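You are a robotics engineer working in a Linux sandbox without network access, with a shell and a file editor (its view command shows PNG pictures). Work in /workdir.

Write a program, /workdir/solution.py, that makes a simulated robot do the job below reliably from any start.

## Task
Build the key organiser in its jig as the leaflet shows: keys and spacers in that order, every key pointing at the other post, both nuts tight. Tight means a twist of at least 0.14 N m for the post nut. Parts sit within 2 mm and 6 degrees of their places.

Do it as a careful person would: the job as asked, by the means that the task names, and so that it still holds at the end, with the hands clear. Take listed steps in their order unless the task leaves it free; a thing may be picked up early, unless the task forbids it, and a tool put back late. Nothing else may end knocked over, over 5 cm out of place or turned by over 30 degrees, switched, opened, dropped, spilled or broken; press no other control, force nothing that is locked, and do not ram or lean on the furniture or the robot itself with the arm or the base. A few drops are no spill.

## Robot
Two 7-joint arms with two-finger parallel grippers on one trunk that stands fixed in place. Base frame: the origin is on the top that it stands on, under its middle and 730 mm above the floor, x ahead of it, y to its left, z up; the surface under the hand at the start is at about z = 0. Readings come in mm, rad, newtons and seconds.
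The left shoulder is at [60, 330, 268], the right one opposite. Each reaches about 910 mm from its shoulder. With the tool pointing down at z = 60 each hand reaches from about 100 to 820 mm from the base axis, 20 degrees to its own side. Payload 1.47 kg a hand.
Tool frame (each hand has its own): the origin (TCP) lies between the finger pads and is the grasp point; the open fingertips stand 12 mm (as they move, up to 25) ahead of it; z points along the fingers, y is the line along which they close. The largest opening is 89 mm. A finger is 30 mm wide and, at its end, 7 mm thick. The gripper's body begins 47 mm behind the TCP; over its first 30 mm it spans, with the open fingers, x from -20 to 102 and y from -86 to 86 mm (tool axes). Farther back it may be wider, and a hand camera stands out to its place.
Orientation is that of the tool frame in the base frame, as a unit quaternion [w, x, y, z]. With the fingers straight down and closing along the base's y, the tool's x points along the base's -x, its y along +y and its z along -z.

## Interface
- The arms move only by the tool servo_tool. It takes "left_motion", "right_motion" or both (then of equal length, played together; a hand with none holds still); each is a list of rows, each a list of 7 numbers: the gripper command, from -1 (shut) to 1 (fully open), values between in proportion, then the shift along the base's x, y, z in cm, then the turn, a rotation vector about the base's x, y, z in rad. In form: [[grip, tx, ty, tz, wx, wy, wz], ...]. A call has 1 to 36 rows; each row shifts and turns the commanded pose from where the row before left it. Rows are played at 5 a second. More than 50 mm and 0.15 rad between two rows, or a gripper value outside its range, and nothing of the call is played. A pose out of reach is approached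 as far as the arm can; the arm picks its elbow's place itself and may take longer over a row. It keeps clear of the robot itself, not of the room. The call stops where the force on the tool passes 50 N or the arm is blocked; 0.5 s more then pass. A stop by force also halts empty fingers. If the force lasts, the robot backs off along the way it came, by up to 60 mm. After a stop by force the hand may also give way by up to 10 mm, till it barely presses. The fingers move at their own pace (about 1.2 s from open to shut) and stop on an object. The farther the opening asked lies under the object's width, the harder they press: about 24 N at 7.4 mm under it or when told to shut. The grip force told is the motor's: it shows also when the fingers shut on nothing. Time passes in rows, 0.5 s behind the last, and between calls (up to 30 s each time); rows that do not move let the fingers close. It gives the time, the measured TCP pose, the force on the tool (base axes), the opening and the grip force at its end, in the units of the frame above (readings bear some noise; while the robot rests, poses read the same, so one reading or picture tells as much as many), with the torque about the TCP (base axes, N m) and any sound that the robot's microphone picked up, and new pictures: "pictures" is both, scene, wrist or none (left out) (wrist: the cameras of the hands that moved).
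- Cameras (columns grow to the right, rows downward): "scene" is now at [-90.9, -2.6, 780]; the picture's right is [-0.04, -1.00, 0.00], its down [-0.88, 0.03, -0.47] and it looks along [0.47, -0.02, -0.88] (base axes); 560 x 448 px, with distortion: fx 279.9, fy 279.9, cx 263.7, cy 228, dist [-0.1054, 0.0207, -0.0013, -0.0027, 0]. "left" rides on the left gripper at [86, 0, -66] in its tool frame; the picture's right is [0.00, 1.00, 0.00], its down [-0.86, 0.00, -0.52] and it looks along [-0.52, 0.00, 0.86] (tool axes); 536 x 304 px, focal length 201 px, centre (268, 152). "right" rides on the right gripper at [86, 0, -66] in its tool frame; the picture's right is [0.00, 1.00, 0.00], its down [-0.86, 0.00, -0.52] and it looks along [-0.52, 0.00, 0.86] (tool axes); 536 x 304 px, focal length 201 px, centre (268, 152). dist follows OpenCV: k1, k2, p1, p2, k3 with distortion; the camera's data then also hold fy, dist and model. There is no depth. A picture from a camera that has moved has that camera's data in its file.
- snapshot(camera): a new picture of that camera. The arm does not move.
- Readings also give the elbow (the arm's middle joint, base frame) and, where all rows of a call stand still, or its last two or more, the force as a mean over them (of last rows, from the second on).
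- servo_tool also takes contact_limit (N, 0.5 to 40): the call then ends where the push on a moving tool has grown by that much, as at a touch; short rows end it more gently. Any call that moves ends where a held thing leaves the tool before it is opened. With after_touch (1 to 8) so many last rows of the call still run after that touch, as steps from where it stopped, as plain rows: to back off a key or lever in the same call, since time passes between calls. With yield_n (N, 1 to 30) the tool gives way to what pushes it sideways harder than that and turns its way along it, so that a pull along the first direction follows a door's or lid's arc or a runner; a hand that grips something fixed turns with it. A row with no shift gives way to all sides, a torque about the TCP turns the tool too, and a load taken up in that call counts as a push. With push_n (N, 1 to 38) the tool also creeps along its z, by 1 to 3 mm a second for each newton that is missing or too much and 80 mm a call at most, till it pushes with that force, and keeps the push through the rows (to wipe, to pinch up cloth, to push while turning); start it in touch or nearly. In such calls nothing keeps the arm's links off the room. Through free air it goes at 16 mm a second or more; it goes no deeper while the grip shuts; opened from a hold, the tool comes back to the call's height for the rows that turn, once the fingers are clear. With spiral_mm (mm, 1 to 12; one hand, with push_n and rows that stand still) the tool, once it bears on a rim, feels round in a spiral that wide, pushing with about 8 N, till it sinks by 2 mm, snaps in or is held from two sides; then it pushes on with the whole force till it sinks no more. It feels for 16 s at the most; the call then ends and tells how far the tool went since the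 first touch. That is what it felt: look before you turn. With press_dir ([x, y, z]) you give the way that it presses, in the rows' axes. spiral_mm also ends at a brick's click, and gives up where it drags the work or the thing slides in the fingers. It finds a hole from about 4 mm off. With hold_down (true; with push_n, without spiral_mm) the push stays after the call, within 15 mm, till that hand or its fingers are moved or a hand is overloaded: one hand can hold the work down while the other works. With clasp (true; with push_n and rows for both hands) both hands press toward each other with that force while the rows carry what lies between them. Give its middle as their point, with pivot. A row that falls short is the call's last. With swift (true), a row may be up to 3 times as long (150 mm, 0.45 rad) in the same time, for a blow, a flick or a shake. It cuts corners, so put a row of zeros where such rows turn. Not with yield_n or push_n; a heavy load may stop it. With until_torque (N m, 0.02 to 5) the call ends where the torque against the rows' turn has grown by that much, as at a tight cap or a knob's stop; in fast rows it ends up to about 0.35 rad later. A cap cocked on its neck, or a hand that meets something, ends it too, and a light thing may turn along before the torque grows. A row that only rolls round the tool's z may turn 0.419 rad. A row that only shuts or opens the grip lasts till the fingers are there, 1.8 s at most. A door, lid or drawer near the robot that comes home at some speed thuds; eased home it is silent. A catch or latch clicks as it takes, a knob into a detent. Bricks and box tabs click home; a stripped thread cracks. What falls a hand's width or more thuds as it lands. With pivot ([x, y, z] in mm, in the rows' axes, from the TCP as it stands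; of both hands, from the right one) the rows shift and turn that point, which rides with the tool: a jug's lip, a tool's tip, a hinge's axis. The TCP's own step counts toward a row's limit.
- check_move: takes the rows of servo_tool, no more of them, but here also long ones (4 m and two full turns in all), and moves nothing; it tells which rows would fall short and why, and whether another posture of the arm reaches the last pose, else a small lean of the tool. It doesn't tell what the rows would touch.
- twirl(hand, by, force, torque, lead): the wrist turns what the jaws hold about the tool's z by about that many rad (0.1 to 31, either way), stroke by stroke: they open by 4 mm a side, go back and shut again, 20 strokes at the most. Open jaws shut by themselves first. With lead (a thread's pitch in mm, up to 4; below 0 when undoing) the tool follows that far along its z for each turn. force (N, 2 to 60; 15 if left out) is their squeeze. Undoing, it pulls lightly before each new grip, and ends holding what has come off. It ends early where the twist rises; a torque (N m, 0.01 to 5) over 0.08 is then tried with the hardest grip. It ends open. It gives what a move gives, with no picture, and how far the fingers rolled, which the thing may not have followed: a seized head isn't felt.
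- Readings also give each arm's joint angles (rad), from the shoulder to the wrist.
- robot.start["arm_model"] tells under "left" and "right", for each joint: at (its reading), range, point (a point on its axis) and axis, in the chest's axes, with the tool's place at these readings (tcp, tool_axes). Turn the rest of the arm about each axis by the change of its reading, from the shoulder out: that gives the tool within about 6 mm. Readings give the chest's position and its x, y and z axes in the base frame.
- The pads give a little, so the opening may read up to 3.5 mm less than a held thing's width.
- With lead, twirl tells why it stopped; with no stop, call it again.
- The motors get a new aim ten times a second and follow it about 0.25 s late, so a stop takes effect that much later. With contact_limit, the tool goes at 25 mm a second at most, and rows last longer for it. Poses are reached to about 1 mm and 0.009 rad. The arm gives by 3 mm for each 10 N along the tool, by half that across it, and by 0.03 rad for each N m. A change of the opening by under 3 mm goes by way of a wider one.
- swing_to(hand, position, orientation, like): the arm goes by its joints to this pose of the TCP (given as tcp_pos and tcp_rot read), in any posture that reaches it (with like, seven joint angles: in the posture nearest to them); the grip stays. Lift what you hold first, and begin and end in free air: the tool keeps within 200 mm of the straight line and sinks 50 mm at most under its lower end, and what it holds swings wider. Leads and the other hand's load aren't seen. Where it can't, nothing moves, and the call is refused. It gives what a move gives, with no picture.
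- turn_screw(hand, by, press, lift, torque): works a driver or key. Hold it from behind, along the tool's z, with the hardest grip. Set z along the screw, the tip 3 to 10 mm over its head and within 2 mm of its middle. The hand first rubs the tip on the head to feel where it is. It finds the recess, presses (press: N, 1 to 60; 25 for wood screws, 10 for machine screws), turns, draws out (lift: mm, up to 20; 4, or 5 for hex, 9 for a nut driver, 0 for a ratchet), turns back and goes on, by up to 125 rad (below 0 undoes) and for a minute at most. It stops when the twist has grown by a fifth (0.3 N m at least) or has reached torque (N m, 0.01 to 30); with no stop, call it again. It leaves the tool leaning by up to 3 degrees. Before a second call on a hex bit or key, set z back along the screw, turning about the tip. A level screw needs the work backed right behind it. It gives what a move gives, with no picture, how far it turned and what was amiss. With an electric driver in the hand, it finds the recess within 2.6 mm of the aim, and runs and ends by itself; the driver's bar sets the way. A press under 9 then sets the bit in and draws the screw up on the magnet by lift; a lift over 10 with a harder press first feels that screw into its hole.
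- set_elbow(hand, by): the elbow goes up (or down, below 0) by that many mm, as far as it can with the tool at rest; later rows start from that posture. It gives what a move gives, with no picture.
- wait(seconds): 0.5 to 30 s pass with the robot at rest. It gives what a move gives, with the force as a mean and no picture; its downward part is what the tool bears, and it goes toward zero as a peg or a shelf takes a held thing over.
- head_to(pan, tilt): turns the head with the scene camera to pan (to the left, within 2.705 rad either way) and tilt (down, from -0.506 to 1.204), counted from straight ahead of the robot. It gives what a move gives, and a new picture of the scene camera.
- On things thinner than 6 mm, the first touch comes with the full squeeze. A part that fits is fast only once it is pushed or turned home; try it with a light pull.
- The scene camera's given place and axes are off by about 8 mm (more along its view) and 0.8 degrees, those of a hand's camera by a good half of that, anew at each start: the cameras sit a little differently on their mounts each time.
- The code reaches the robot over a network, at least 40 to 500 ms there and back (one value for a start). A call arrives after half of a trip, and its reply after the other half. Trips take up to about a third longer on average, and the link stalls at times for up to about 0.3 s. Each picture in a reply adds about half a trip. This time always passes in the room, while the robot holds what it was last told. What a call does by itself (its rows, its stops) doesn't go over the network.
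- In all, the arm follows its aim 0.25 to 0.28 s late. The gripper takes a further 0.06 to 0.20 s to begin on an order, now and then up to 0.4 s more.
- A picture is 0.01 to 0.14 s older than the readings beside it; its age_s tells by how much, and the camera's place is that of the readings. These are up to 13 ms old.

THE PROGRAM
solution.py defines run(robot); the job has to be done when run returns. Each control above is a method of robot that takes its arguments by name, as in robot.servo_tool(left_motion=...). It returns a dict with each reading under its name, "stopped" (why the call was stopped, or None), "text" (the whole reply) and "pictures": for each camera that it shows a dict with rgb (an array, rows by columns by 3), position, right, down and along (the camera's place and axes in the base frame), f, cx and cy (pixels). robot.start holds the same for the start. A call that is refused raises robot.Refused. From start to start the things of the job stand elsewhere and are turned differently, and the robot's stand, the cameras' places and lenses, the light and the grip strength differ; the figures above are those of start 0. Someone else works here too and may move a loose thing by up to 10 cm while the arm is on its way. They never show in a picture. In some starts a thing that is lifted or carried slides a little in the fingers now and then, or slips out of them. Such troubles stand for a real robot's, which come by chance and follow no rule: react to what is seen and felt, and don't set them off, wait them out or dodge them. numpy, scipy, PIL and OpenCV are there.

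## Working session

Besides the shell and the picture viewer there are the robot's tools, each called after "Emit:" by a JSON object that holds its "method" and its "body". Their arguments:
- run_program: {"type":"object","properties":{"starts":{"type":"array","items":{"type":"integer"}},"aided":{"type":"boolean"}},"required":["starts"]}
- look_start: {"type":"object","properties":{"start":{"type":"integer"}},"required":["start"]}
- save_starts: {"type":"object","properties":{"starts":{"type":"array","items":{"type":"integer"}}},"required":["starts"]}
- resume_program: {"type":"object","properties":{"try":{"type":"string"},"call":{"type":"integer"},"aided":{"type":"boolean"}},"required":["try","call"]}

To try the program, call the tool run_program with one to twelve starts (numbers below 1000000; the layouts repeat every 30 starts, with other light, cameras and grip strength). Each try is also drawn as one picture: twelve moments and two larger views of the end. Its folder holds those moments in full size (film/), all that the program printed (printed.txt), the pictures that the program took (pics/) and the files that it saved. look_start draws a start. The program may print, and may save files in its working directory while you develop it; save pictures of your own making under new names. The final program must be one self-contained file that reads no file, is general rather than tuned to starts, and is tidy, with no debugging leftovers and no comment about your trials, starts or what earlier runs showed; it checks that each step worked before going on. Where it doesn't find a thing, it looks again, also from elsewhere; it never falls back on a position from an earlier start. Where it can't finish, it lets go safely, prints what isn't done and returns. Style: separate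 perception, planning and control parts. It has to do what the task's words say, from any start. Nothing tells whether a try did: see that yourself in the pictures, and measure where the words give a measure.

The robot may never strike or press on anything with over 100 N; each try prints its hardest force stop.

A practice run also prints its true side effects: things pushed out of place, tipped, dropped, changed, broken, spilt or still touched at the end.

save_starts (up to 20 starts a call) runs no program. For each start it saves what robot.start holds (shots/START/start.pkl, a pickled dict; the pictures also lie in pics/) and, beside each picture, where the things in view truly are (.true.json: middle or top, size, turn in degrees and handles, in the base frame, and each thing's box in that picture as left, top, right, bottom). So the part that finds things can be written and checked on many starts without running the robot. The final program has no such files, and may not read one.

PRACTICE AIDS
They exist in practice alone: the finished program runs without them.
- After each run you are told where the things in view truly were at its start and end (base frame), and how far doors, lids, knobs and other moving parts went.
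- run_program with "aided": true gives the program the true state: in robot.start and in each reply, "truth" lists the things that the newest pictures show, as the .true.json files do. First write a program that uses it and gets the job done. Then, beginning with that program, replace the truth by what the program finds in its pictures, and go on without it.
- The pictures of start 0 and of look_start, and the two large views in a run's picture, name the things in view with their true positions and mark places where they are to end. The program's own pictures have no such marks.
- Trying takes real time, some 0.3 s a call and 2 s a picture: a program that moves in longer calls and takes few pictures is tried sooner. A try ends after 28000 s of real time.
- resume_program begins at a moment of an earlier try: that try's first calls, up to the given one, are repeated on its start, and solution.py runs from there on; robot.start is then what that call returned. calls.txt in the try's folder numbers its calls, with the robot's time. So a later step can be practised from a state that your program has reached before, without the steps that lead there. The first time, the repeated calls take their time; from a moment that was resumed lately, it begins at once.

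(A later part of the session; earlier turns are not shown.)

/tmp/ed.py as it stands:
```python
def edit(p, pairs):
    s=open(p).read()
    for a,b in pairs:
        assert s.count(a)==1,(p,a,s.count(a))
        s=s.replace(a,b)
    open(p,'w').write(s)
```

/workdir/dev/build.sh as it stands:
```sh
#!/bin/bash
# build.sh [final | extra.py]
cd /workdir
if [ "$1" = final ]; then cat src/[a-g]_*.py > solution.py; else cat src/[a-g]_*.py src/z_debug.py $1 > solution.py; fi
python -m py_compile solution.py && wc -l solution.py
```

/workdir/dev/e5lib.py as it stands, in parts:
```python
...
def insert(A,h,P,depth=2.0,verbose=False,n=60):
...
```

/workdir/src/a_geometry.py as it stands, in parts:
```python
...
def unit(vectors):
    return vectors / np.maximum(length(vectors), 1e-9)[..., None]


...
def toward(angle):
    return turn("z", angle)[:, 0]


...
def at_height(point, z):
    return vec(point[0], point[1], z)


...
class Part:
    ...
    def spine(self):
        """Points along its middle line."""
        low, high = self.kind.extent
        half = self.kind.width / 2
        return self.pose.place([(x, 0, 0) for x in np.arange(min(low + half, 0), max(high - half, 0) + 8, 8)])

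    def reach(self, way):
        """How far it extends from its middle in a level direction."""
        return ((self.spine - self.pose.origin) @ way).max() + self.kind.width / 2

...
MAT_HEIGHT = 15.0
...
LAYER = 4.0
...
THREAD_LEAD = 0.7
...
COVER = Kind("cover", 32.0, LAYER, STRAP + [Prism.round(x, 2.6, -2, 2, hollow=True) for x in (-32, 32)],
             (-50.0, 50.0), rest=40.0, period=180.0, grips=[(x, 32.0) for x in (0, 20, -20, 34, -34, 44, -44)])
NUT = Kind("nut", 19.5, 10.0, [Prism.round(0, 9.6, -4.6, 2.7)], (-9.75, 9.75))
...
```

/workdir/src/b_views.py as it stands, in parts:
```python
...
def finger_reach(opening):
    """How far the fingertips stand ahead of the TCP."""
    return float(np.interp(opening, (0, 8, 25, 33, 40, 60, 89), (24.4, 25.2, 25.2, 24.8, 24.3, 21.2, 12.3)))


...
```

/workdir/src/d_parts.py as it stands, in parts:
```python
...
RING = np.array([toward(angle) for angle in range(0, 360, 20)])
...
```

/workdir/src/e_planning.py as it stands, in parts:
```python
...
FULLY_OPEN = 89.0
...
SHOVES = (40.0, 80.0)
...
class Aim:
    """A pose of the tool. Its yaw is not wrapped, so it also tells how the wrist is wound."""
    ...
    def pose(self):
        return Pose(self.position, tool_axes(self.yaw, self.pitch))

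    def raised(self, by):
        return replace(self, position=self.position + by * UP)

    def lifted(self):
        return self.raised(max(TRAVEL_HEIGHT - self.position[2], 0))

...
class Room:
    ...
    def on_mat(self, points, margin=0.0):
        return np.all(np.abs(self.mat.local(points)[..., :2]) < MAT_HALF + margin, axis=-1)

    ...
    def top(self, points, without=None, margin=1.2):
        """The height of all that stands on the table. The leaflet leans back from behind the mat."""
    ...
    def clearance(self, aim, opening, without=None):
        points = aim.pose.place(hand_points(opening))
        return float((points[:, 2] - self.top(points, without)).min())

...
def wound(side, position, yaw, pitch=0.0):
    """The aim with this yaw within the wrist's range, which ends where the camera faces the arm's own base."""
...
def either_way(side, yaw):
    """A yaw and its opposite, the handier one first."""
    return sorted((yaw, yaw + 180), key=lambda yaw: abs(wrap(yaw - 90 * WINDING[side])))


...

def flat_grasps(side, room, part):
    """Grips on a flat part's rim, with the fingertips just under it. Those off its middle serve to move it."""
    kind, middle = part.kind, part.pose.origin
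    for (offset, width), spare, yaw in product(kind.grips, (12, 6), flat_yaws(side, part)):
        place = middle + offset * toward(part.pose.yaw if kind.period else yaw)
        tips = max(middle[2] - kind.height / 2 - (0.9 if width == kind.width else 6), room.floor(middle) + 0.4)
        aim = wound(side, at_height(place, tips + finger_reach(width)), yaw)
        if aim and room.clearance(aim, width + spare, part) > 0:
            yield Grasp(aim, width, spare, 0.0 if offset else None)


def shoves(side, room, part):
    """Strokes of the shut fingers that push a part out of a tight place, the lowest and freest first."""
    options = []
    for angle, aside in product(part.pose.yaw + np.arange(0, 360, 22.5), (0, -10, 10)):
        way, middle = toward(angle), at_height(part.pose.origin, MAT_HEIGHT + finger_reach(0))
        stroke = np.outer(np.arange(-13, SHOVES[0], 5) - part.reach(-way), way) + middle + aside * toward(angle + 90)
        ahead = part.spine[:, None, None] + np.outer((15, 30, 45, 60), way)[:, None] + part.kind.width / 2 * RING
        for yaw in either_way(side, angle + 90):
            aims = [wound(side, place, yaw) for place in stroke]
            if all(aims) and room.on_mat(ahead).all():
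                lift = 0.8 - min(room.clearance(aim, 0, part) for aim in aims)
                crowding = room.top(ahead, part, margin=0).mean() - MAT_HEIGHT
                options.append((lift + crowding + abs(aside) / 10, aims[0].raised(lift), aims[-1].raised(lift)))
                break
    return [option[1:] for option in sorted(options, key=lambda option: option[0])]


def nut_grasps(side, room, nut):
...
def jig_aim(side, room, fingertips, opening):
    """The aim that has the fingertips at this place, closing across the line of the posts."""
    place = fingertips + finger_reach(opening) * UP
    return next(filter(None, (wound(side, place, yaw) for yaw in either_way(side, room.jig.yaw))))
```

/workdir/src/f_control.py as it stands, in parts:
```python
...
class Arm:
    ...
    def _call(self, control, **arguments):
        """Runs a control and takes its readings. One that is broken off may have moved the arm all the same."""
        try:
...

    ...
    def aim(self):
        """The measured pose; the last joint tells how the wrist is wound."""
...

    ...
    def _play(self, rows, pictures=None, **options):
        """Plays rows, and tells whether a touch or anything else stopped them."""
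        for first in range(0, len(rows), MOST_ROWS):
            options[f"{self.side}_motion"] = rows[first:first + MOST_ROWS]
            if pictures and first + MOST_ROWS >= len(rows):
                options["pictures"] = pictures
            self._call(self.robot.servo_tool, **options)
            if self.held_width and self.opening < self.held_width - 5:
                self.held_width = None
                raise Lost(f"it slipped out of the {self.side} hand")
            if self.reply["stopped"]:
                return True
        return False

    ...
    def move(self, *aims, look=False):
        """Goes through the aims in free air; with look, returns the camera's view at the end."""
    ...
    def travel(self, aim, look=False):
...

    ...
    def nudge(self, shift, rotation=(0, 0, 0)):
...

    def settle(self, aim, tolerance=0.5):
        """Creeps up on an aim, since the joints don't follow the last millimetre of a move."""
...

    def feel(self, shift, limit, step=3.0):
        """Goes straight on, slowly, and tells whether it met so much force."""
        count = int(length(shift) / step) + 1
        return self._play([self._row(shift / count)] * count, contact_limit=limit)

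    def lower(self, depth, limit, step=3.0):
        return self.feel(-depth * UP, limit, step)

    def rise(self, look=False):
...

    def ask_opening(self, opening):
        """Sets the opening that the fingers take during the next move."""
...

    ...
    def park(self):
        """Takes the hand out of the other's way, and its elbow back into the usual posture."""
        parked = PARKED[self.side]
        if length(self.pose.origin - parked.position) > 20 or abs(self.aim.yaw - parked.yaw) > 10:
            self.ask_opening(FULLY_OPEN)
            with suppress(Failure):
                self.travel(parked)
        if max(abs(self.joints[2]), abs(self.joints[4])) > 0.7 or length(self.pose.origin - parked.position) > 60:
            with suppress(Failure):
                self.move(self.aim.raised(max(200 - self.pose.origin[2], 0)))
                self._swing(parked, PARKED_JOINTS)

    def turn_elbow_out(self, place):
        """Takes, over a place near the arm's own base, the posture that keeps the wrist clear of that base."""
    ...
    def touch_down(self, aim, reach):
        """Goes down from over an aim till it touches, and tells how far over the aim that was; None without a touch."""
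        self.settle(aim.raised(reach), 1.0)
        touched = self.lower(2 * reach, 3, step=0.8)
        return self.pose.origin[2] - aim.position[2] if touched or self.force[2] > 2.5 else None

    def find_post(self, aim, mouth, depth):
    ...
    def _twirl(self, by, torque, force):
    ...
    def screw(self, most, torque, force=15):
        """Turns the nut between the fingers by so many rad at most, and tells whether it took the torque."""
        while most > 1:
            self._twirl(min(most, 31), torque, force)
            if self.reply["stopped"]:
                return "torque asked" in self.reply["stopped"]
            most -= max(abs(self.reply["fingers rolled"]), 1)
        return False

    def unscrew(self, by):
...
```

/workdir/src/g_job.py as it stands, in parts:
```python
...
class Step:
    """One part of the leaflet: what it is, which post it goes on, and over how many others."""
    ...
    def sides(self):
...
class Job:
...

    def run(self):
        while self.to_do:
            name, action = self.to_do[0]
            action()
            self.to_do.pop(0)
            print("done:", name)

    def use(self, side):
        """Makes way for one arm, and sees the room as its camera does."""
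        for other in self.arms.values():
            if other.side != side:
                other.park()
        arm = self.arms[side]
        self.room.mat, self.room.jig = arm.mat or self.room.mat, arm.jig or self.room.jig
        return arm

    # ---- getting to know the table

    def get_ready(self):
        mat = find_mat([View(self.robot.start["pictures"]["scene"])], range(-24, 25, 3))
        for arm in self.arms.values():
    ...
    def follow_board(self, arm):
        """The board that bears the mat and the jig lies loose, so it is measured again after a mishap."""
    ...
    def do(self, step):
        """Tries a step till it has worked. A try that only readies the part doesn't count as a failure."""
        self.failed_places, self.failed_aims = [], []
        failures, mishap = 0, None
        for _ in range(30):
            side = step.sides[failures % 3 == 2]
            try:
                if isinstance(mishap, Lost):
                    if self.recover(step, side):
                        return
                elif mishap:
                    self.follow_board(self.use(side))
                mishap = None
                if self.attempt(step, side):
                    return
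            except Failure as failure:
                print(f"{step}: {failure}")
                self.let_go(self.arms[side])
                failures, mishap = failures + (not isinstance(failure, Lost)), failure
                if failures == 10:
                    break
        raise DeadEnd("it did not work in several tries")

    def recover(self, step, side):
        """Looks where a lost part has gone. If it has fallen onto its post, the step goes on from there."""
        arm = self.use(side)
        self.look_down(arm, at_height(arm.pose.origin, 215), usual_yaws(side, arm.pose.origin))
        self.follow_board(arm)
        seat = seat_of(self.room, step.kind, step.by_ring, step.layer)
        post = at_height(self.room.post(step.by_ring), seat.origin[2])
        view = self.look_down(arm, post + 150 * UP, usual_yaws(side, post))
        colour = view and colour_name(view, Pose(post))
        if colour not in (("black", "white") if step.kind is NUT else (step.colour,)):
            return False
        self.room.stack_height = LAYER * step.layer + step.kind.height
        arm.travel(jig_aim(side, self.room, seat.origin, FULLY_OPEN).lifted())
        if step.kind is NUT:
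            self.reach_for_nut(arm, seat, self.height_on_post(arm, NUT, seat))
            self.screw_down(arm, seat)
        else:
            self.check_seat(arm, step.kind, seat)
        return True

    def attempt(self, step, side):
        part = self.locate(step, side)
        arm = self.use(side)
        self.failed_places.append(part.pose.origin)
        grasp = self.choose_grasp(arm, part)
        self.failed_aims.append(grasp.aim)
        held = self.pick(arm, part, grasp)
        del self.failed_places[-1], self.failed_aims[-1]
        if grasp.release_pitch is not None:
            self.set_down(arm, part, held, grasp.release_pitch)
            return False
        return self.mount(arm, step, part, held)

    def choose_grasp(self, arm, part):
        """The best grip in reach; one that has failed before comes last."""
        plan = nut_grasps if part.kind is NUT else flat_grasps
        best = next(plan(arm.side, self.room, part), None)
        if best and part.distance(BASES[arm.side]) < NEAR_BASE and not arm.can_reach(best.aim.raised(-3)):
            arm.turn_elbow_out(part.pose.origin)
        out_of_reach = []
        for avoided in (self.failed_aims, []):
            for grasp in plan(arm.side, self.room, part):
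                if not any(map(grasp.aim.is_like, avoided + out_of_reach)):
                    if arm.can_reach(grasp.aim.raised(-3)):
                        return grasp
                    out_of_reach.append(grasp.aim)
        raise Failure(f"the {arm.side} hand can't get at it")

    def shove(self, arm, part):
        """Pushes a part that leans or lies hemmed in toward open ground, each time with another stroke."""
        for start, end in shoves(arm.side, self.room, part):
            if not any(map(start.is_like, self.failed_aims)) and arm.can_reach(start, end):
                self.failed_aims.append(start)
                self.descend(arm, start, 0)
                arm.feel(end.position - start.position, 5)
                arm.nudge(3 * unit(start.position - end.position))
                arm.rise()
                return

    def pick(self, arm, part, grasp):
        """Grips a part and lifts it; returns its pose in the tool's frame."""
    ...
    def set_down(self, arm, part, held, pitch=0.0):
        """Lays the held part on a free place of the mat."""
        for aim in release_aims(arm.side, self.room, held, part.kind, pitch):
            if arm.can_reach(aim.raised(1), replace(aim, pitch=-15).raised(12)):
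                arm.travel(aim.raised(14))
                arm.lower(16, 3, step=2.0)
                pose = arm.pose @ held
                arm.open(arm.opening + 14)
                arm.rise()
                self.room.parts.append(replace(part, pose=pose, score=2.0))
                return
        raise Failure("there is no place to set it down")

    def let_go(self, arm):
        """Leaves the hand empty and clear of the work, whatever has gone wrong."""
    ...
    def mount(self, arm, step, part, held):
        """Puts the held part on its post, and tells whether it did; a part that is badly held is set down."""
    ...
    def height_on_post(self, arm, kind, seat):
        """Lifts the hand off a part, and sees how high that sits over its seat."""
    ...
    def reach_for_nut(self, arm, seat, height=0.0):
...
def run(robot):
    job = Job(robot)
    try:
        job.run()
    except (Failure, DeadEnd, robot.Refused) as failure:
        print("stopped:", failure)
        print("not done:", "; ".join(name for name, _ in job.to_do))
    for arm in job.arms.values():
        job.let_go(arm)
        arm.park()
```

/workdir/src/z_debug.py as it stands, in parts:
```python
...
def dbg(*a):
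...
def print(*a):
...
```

```bash
cd /workdir; python - <<'EOF'
import sys; sys.path.insert(0,'/tmp')
from ed import edit
edit('src/e_planning.py', [("""    \"\"\"Strokes of the shut fingers that push a part out of a tight place, the lowest and freest first.\"\"\"
    options = []
    for angle, aside in product(part.pose.yaw + np.arange(0, 360, 22.5), (0, -10, 10)):
        way, middle = toward(angle), at_height(part.pose.origin, MAT_HEIGHT + finger_reach(0))
        stroke = np.outer(np.arange(-13, SHOVES[0], 5) - part.reach(-way), way) + middle + aside * toward(angle + 90)
        ahead = part.spine[:, None, None] + np.outer((15, 30, 45, 60), way)[:, None] + part.kind.width / 2 * RING
        for yaw in either_way(side, angle + 90):
            aims = [wound(side, place, yaw) for place in stroke]
            if all(aims) and room.on_mat(ahead).all():
                lift = 0.8 - min(room.clearance(aim, 0, part) for aim in aims)
                crowding = room.top(ahead, part, margin=0).mean() - MAT_HEIGHT
                options.append((lift + crowding + abs(aside) / 10, aims[0].raised(lift), aims[-1].raised(lift)))
                break
""","""    \"\"\"Strokes of the shut fingers that push a part out of a tight place, the lowest and freest first.\"\"\"
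    options, half = [], part.kind.width / 2
    for angle, aside, far in product(part.pose.yaw + np.arange(0, 360, 22.5), (0, -10, 10), SHOVES):
        way, middle = toward(angle), at_height(part.pose.origin, MAT_HEIGHT + finger_reach(0))
        stroke = np.outer(np.arange(-13, far, 6) - part.reach(-way), way) + middle + aside * toward(angle + 90)
        ahead = part.spine[:, None, None] + np.outer(np.arange(15, far + 21, 15), way)[:, None] + half * RING
        around = part.spine[:, None] + far * way + (half + 18) * RING
        for yaw in either_way(side, angle + 90):
            aims = [wound(side, place, yaw) for place in stroke]
            if all(aims) and room.on_mat(ahead).all():
                lift = 0.8 - min(room.clearance(aim, 0, part) for aim in aims)
                crowding = sum(room.top(points, part, margin=0).mean() - MAT_HEIGHT for points in (ahead, around))
                cost = lift + crowding + abs(aside) / 10 + far / 100
                options.append((cost, aims[0].raised(lift), aims[-1].raised(lift)))
                break
""")])
edit('src/f_control.py', [
("def feel(self, shift, limit, step=3.0):","def feel(self, shift, limit, step=2.0):"),
("def lower(self, depth, limit, step=3.0):","def lower(self, depth, limit, step=2.0):"),
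("""        \"\"\"Goes down from over an aim till it touches, and tells how far over the aim that was; None without a touch.\"\"\"
        self.settle(aim.raised(reach), 1.0)
        touched = self.lower(2 * reach, 3, step=0.8)
        return self.pose.origin[2] - aim.position[2] if touched or self.force[2] > 2.5 else None
""","""        \"\"\"Goes down till it touches, and tells how far over an aim that was; None where that is not within reach.\"\"\"
        self.settle(aim.raised(reach), 1.0)
        touched = self.lower(2 * reach, 3, step=0.8) or self.force[2] > 2.5
        height = self.pose.origin[2] - aim.position[2]
        return height if touched and height < reach else None
"""),
("""        self.held_width = None
        lead = float(np.copysign(THREAD_LEAD, by))
        self._call(self.robot.twirl, hand=self.side, by=by, lead=lead, torque=torque, force=force)
        self.ask_opening(self.opening)
""","""        self.held_width = None
        self.ask_opening(NUT.width + 12)
        lead = float(np.copysign(THREAD_LEAD, by))
        self._call(self.robot.twirl, hand=self.side, by=by, lead=lead, torque=torque, force=force)
"""),
("""        while most > 1:
            self._twirl(min(most, 31), torque, force)
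            if self.reply["stopped"]:
                return "torque asked" in self.reply["stopped"]
            most -= max(abs(self.reply["fingers rolled"]), 1)
        return False
""","""        with suppress(Failure):
            while most > 1:
                self._twirl(min(most, 31), torque, force)
                if self.reply["stopped"]:
                    return "torque asked" in self.reply["stopped"]
                most -= max(abs(self.reply["fingers rolled"]), 1)
        return False
""")])
edit('src/g_job.py', [
("""    def run(self):
        while self.to_do:
            name, action = self.to_do[0]
            action()
            self.to_do.pop(0)
            print("done:", name)
""","""    def run(self):
        failures = 0
        while self.to_do:
            name, action = self.to_do[0]
            try:
                action()
            except Failure as failure:
                failures += 1
                if failures == 5:
                    raise
                print(f"{name}: {failure}")
                self.clear_hands()
            else:
                print("done:", self.to_do.pop(0)[0])

    def clear_hands(self):
        for arm in self.arms.values():
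            self.let_go(arm)
            arm.park()
"""),
("""        failures, mishap = 0, None
        for _ in range(30):
            side = step.sides[failures % 3 == 2]
            try:
                if isinstance(mishap, Lost):
                    if self.recover(step, side):
                        return
                elif mishap:
                    self.follow_board(self.use(side))
                mishap = None
                if self.attempt(step, side):
                    return
            except Failure as failure:
                print(f"{step}: {failure}")
                self.let_go(self.arms[side])
                failures, mishap = failures + (not isinstance(failure, Lost)), failure
""","""        failures, mishap = 0, False
        for _ in range(30):
            side = step.sides[failures % 3 == 2]
            try:
                if mishap and self.recover(step, side):
                    return
                mishap = False
                if self.attempt(step, side):
                    return
            except Failure as failure:
                print(f"{step}: {failure}")
                self.let_go(self.arms[side])
                failures, mishap = failures + (not isinstance(failure, Lost)), True
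"""),
("""        \"\"\"Looks where a lost part has gone. If it has fallen onto its post, the step goes on from there.\"\"\"
""","""        \"\"\"Looks how things stand after a mishap. If the part is on its post, the step goes on from there.\"\"\"
"""),
("""        self.failed_places.append(part.pose.origin)
        grasp = self.choose_grasp(arm, part)
""","""        if not any(grasps(side, self.room, part)) and self.shove(arm, part):
            return False
        self.failed_places.append(part.pose.origin)
        grasp = self.choose_grasp(arm, part)
"""),
("""        plan = nut_grasps if part.kind is NUT else flat_grasps
        best = next(plan(arm.side, self.room, part), None)
""","""        best = next(grasps(arm.side, self.room, part), None)
"""),
("for grasp in plan(arm.side, self.room, part):","for grasp in grasps(arm.side, self.room, part):"),
("""                arm.nudge(3 * unit(start.position - end.position))
                arm.rise()
                return
""","""                arm.nudge(3 * unit(start.position - end.position))
                arm.rise()
                return True
        return False
"""),
("arm.lower(16, 3, step=2.0)","arm.lower(16, 3)"),
("""    for arm in job.arms.values():
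        job.let_go(arm)
        arm.park()
""","""    job.clear_hands()
""")])
edit('src/e_planning.py', [("""def flat_grasps(side, room, part):
""","""def grasps(side, room, part):
    return (nut_grasps if part.kind is NUT else flat_grasps)(side, room, part)


def flat_grasps(side, room, part):
""")])
EOF
python dev/lint.py; cat dev/t_grasp.py | head -40; OMP_NUM_THREADS=1 python dev/t_rec.py 2>&1 | cut -c1-170
```

```text
long lines []
import sys,time; sys.path.insert(0,'dev')
from lib import *
S=load()
V=loadrun(S,'016_start102'); v=V[28]; room=roomof(S,v); room.update(v,S.find_parts(v,room))
nut=S.measure_nut(V[28:31],S.Part(S.NUT,'',S.Pose((152,-269,20))),room); print(nut.pose.origin,nut.pose.axes[:,2],nut.doubtful,room.mat.origin)
t=time.time()
G=list(S.nut_grasps('right',room,nut)); print(len(G),time.time()-t)
out=[]
for g in G:
    if not any(map(g.aim.is_like,out)): out.append(g.aim)
print(len(out)); print([(round(a.yaw),a.pitch) for a in out])
== 014_start85 45 spacer [ 346.57 -174.93   16.13] 0 0.51 jig-local [-121.15   -1.26  -53.07]
  grasp [ 346.57 -174.93   40.6 ] -90 23.0 12 None 0.9
  grasp [ 346.57 -174.93   40.6 ] -60 23.0 12 None 0.9
  grasp [ 346.57 -174.93   40.6 ] -120 23.0 12 None 0.9
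  grasp [ 346.57 -174.93   40.6 ] -240 23.0 12 None 0.9
  t 0.0
  shove [ 322.07 -174.93   40.2 ] [ 370.07 -174.93   40.2 ] -90
  shove [ 371.07 -174.93   40.2 ] [ 323.07 -174.93   40.2 ] -90
  shove [ 369.2  -165.56   40.2 ] [ 324.85 -183.93   40.2 ] -68
  t 3.2
  free [[240.0, 66.0], [280.0, -194.0], [280.0, 46.0], [280.0, -354.0], [260.0, -354.0], [240.0, -354.0], [420.0, -174.0], [440.0, -174.0]] 0.1
== 014_start66 56 green key [304.78  95.57  22.51] -40 0.54 jig-local [199.3   41.23 -46.69]
  grasp [327.81  76.35  40.6 ] 140 9.0 12 0.0 0.4
  grasp [327.81  76.35  40.6 ] 140 9.0 6 0.0 0.4
  grasp [332.42  72.51  40.6 ] 140 9.0 12 0.0 0.4
  grasp [332.42  72.51  40.6 ] 140 9.0 6 0.0 0.4
  t 0.1
  shove [312.44 121.87  40.2 ] [316.76  74.06  40.2 ] 5
  shove [312.44 121.87  40.2 ] [320.53  32.23  40.2 ] 5
  shove [319.06  48.54  40.2 ] [310.97 138.18  40.2 ] 5
  t 3.6
  free [[240.0, 36.0], [260.0, 16.0], [241.0, 156.0], [240.0, -224.0], [260.0, -224.0], [260.0, -244.0], [280.0, -244.0], [280.0, -264.0]] 0.2
== 014_start71 42 blue key [314.61 -83.01  10.21] 102 0.08 jig-local [ 20.92  29.79 -58.99]
  t 0.1
  shove [ 309.97 -110.01   63.6 ] [291.76 -21.87  63.6 ] 12
  shove [ 299.99 -106.18   63.6 ] [316.9  -17.78  63.6 ] 169
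  shove [ 309.97 -110.01   63.6 ] [300.26 -63.    63.6 ] 12
  t 4.4
  free [[239.0, 35.0], [259.0, 15.0], [339.0, 15.0], [439.0, -5.0], [259.0, -325.0], [439.0, -85.0], [239.0, -385.0], [439.0, -125.0]] 0.1
== 014_start48 62 spacer [337.71 -85.71  16.57] 0 0.41 jig-local [-32.22 -42.15 -52.63]
  grasp [337.71 -85.71  40.6 ] 0 23.0 12 None 0.9
  grasp [337.71 -85.71  40.6 ] -180 23.0 12 None 0.9
  grasp [337.71 -85.71  40.6 ] 0 23.0 6 None 0.6
  grasp [337.71 -85.71  40.6 ] -180 23.0 6 None 0.6
  t 0.1
  shove [337.71 -61.21  40.2 ] [ 337.71 -151.21   40.2 ] 0
  shove [347.71 -61.21  40.2 ] [ 347.71 -151.21   40.2 ] 0
  shove [337.71 -61.21  40.2 ] [ 337.71 -109.21   40.2 ] 0
  t 2.9
  free [[190.0, 66.0], [230.0, 66.0], [250.0, 66.0], [210.0, -194.0], [210.0, -214.0], [210.0, -234.0], [210.0, -254.0], [190.0, -274.0]] 0.1
== 014_start50 76 cover [286.33 -58.44  17.13] 75 0.74 jig-local [ -4.75  58.37 -52.07]
  t 0.0
  shove [ 294.48 -118.3    40.2 ] [282.34 -29.13  40.2 ] 8
  shove [ 294.48 -118.3    40.2 ] [288.01 -70.74  40.2 ] 8
  shove [293.72   8.89  42.4 ] [281.5  -37.52  42.4 ] 165
  t 2.1
  free [[239.0, 45.0], [259.0, 65.0], [299.0, 65.0], [339.0, 66.0], [359.0, 66.0], [240.0, -175.0], [260.0, -175.0], [260.0, -195.0]] 0.1
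== 014_start89 73 cover [242.12 -52.06  18.11] 91 0.75 jig-local [  1.23  53.13 -51.09]
  t 0.1
  shove [ 242.69 -115.06   40.2 ] [241.88 -25.06  40.2 ] 1
  shove [ 252.69 -114.97   40.2 ] [251.88 -24.97  40.2 ] 1
  shove [ 232.69 -115.15   40.2 ] [231.88 -25.15  40.2 ] 1
  t 2.3
  free [[190.0, 46.0], [230.0, 66.0], [270.0, 66.0], [310.0, 106.0], [330.0, 66.0], [190.0, -174.0], [190.0, -194.0], [190.0, -214.0]] 0.0
== 014_start63 52 green key [263.22 138.21  15.75] -30 0.56 jig-local [192.25  32.   -53.45]
  grasp [289.29 123.37  40.6 ] 150 9.0 12 0.0 0.4
  grasp [289.29 123.37  40.6 ] 150 9.0 6 0.0 0.4
  grasp [294.51 120.41  40.6 ] 150 9.0 12 0.0 0.4
  grasp [294.51 120.41  40.6 ] 150 9.0 6 0.0 0.4
  t 0.1
  shove [266.1  165.45  40.2 ] [278.82 119.16  40.2 ] 15
  shove [266.1  165.45  40.2 ] [289.95  78.66  40.2 ] 15
  shove [313.19 109.77  40.2 ] [271.47 133.51  40.2 ] 60
  t 2.9
  free [[190.0, 65.0], [250.0, 65.0], [190.0, 205.0], [350.0, 45.0], [370.0, 65.0], [390.0, 65.0], [230.0, -215.0], [230.0, -235.0]] 0.1
```

```bash
cd /workdir; python - <<'EOF'
import sys; sys.path.insert(0,'/tmp')
from ed import edit
edit('src/g_job.py', [
("""        self.room.stack_height = LAYER * step.layer + step.kind.height
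        arm.travel(jig_aim(side, self.room, seat.origin, FULLY_OPEN).lifted())
        if step.kind is NUT:
            self.reach_for_nut(arm, seat, self.height_on_post(arm, NUT, seat))
""","""        arm.travel(jig_aim(side, self.room, seat.origin, FULLY_OPEN).lifted())
        try:
            height = self.height_on_post(arm, step.kind, seat)
        except Lost:
            return False
        self.room.stack_height = LAYER * step.layer + step.kind.height
        if step.kind is NUT:
            self.reach_for_nut(arm, seat, height)
"""),
("""                arm.feel(end.position - start.position, 5)
                arm.nudge(3 * unit(start.position - end.position))
                arm.rise()
                return True
""","""                jammed = arm.feel(end.position - start.position, 5)
                arm.nudge(3 * unit(start.position - end.position))
                arm.rise()
                if jammed:
                    self.follow_board(arm)
                return True
""")])
EOF
cat > dev/x_cover.py <<'EOF'

import random
_RNG = random.Random()
_init0 = Job.__init__
def _init(self, robot):
    _init0(self, robot)
    self.to_do = [self.to_do[0], ('cover', partial(self.do, Step(COVER, 'leather', False, 0)))]
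Job.__init__ = _init
_check0 = Job.check_grip
_COUNT = [0]
def _check(arm, kind, held, aim):
    _COUNT[0] += 1
    if _COUNT[0] == 1:
        _RNG.seed(int(1000 * sum(arm.robot.start['left_tcp_pos']) + 77 * arm.mount.pose.origin[0] * 1000))
        f = _RNG.uniform(0.1, 0.85); a, b = arm.aim, aim.lifted()
        arm.move(Aim(a.position + f * (b.position - a.position), a.yaw + f * (b.yaw - a.yaw), 0))
        r = arm.robot.servo_tool(**{arm.side + '_motion': [[2 * (kind.width + 6) / 89 - 1, 0, 0, 0, 0, 0, 0]]})
        dbg('INJECT drop', kind.name, f, arm.pose.origin)
    return _check0(arm, kind, held, aim)
Job.check_grip = staticmethod(_check)
EOF
python dev/lint.py; dev/build.sh dev/x_cover.py
```

```text
long lines []
1981 solution.py
```

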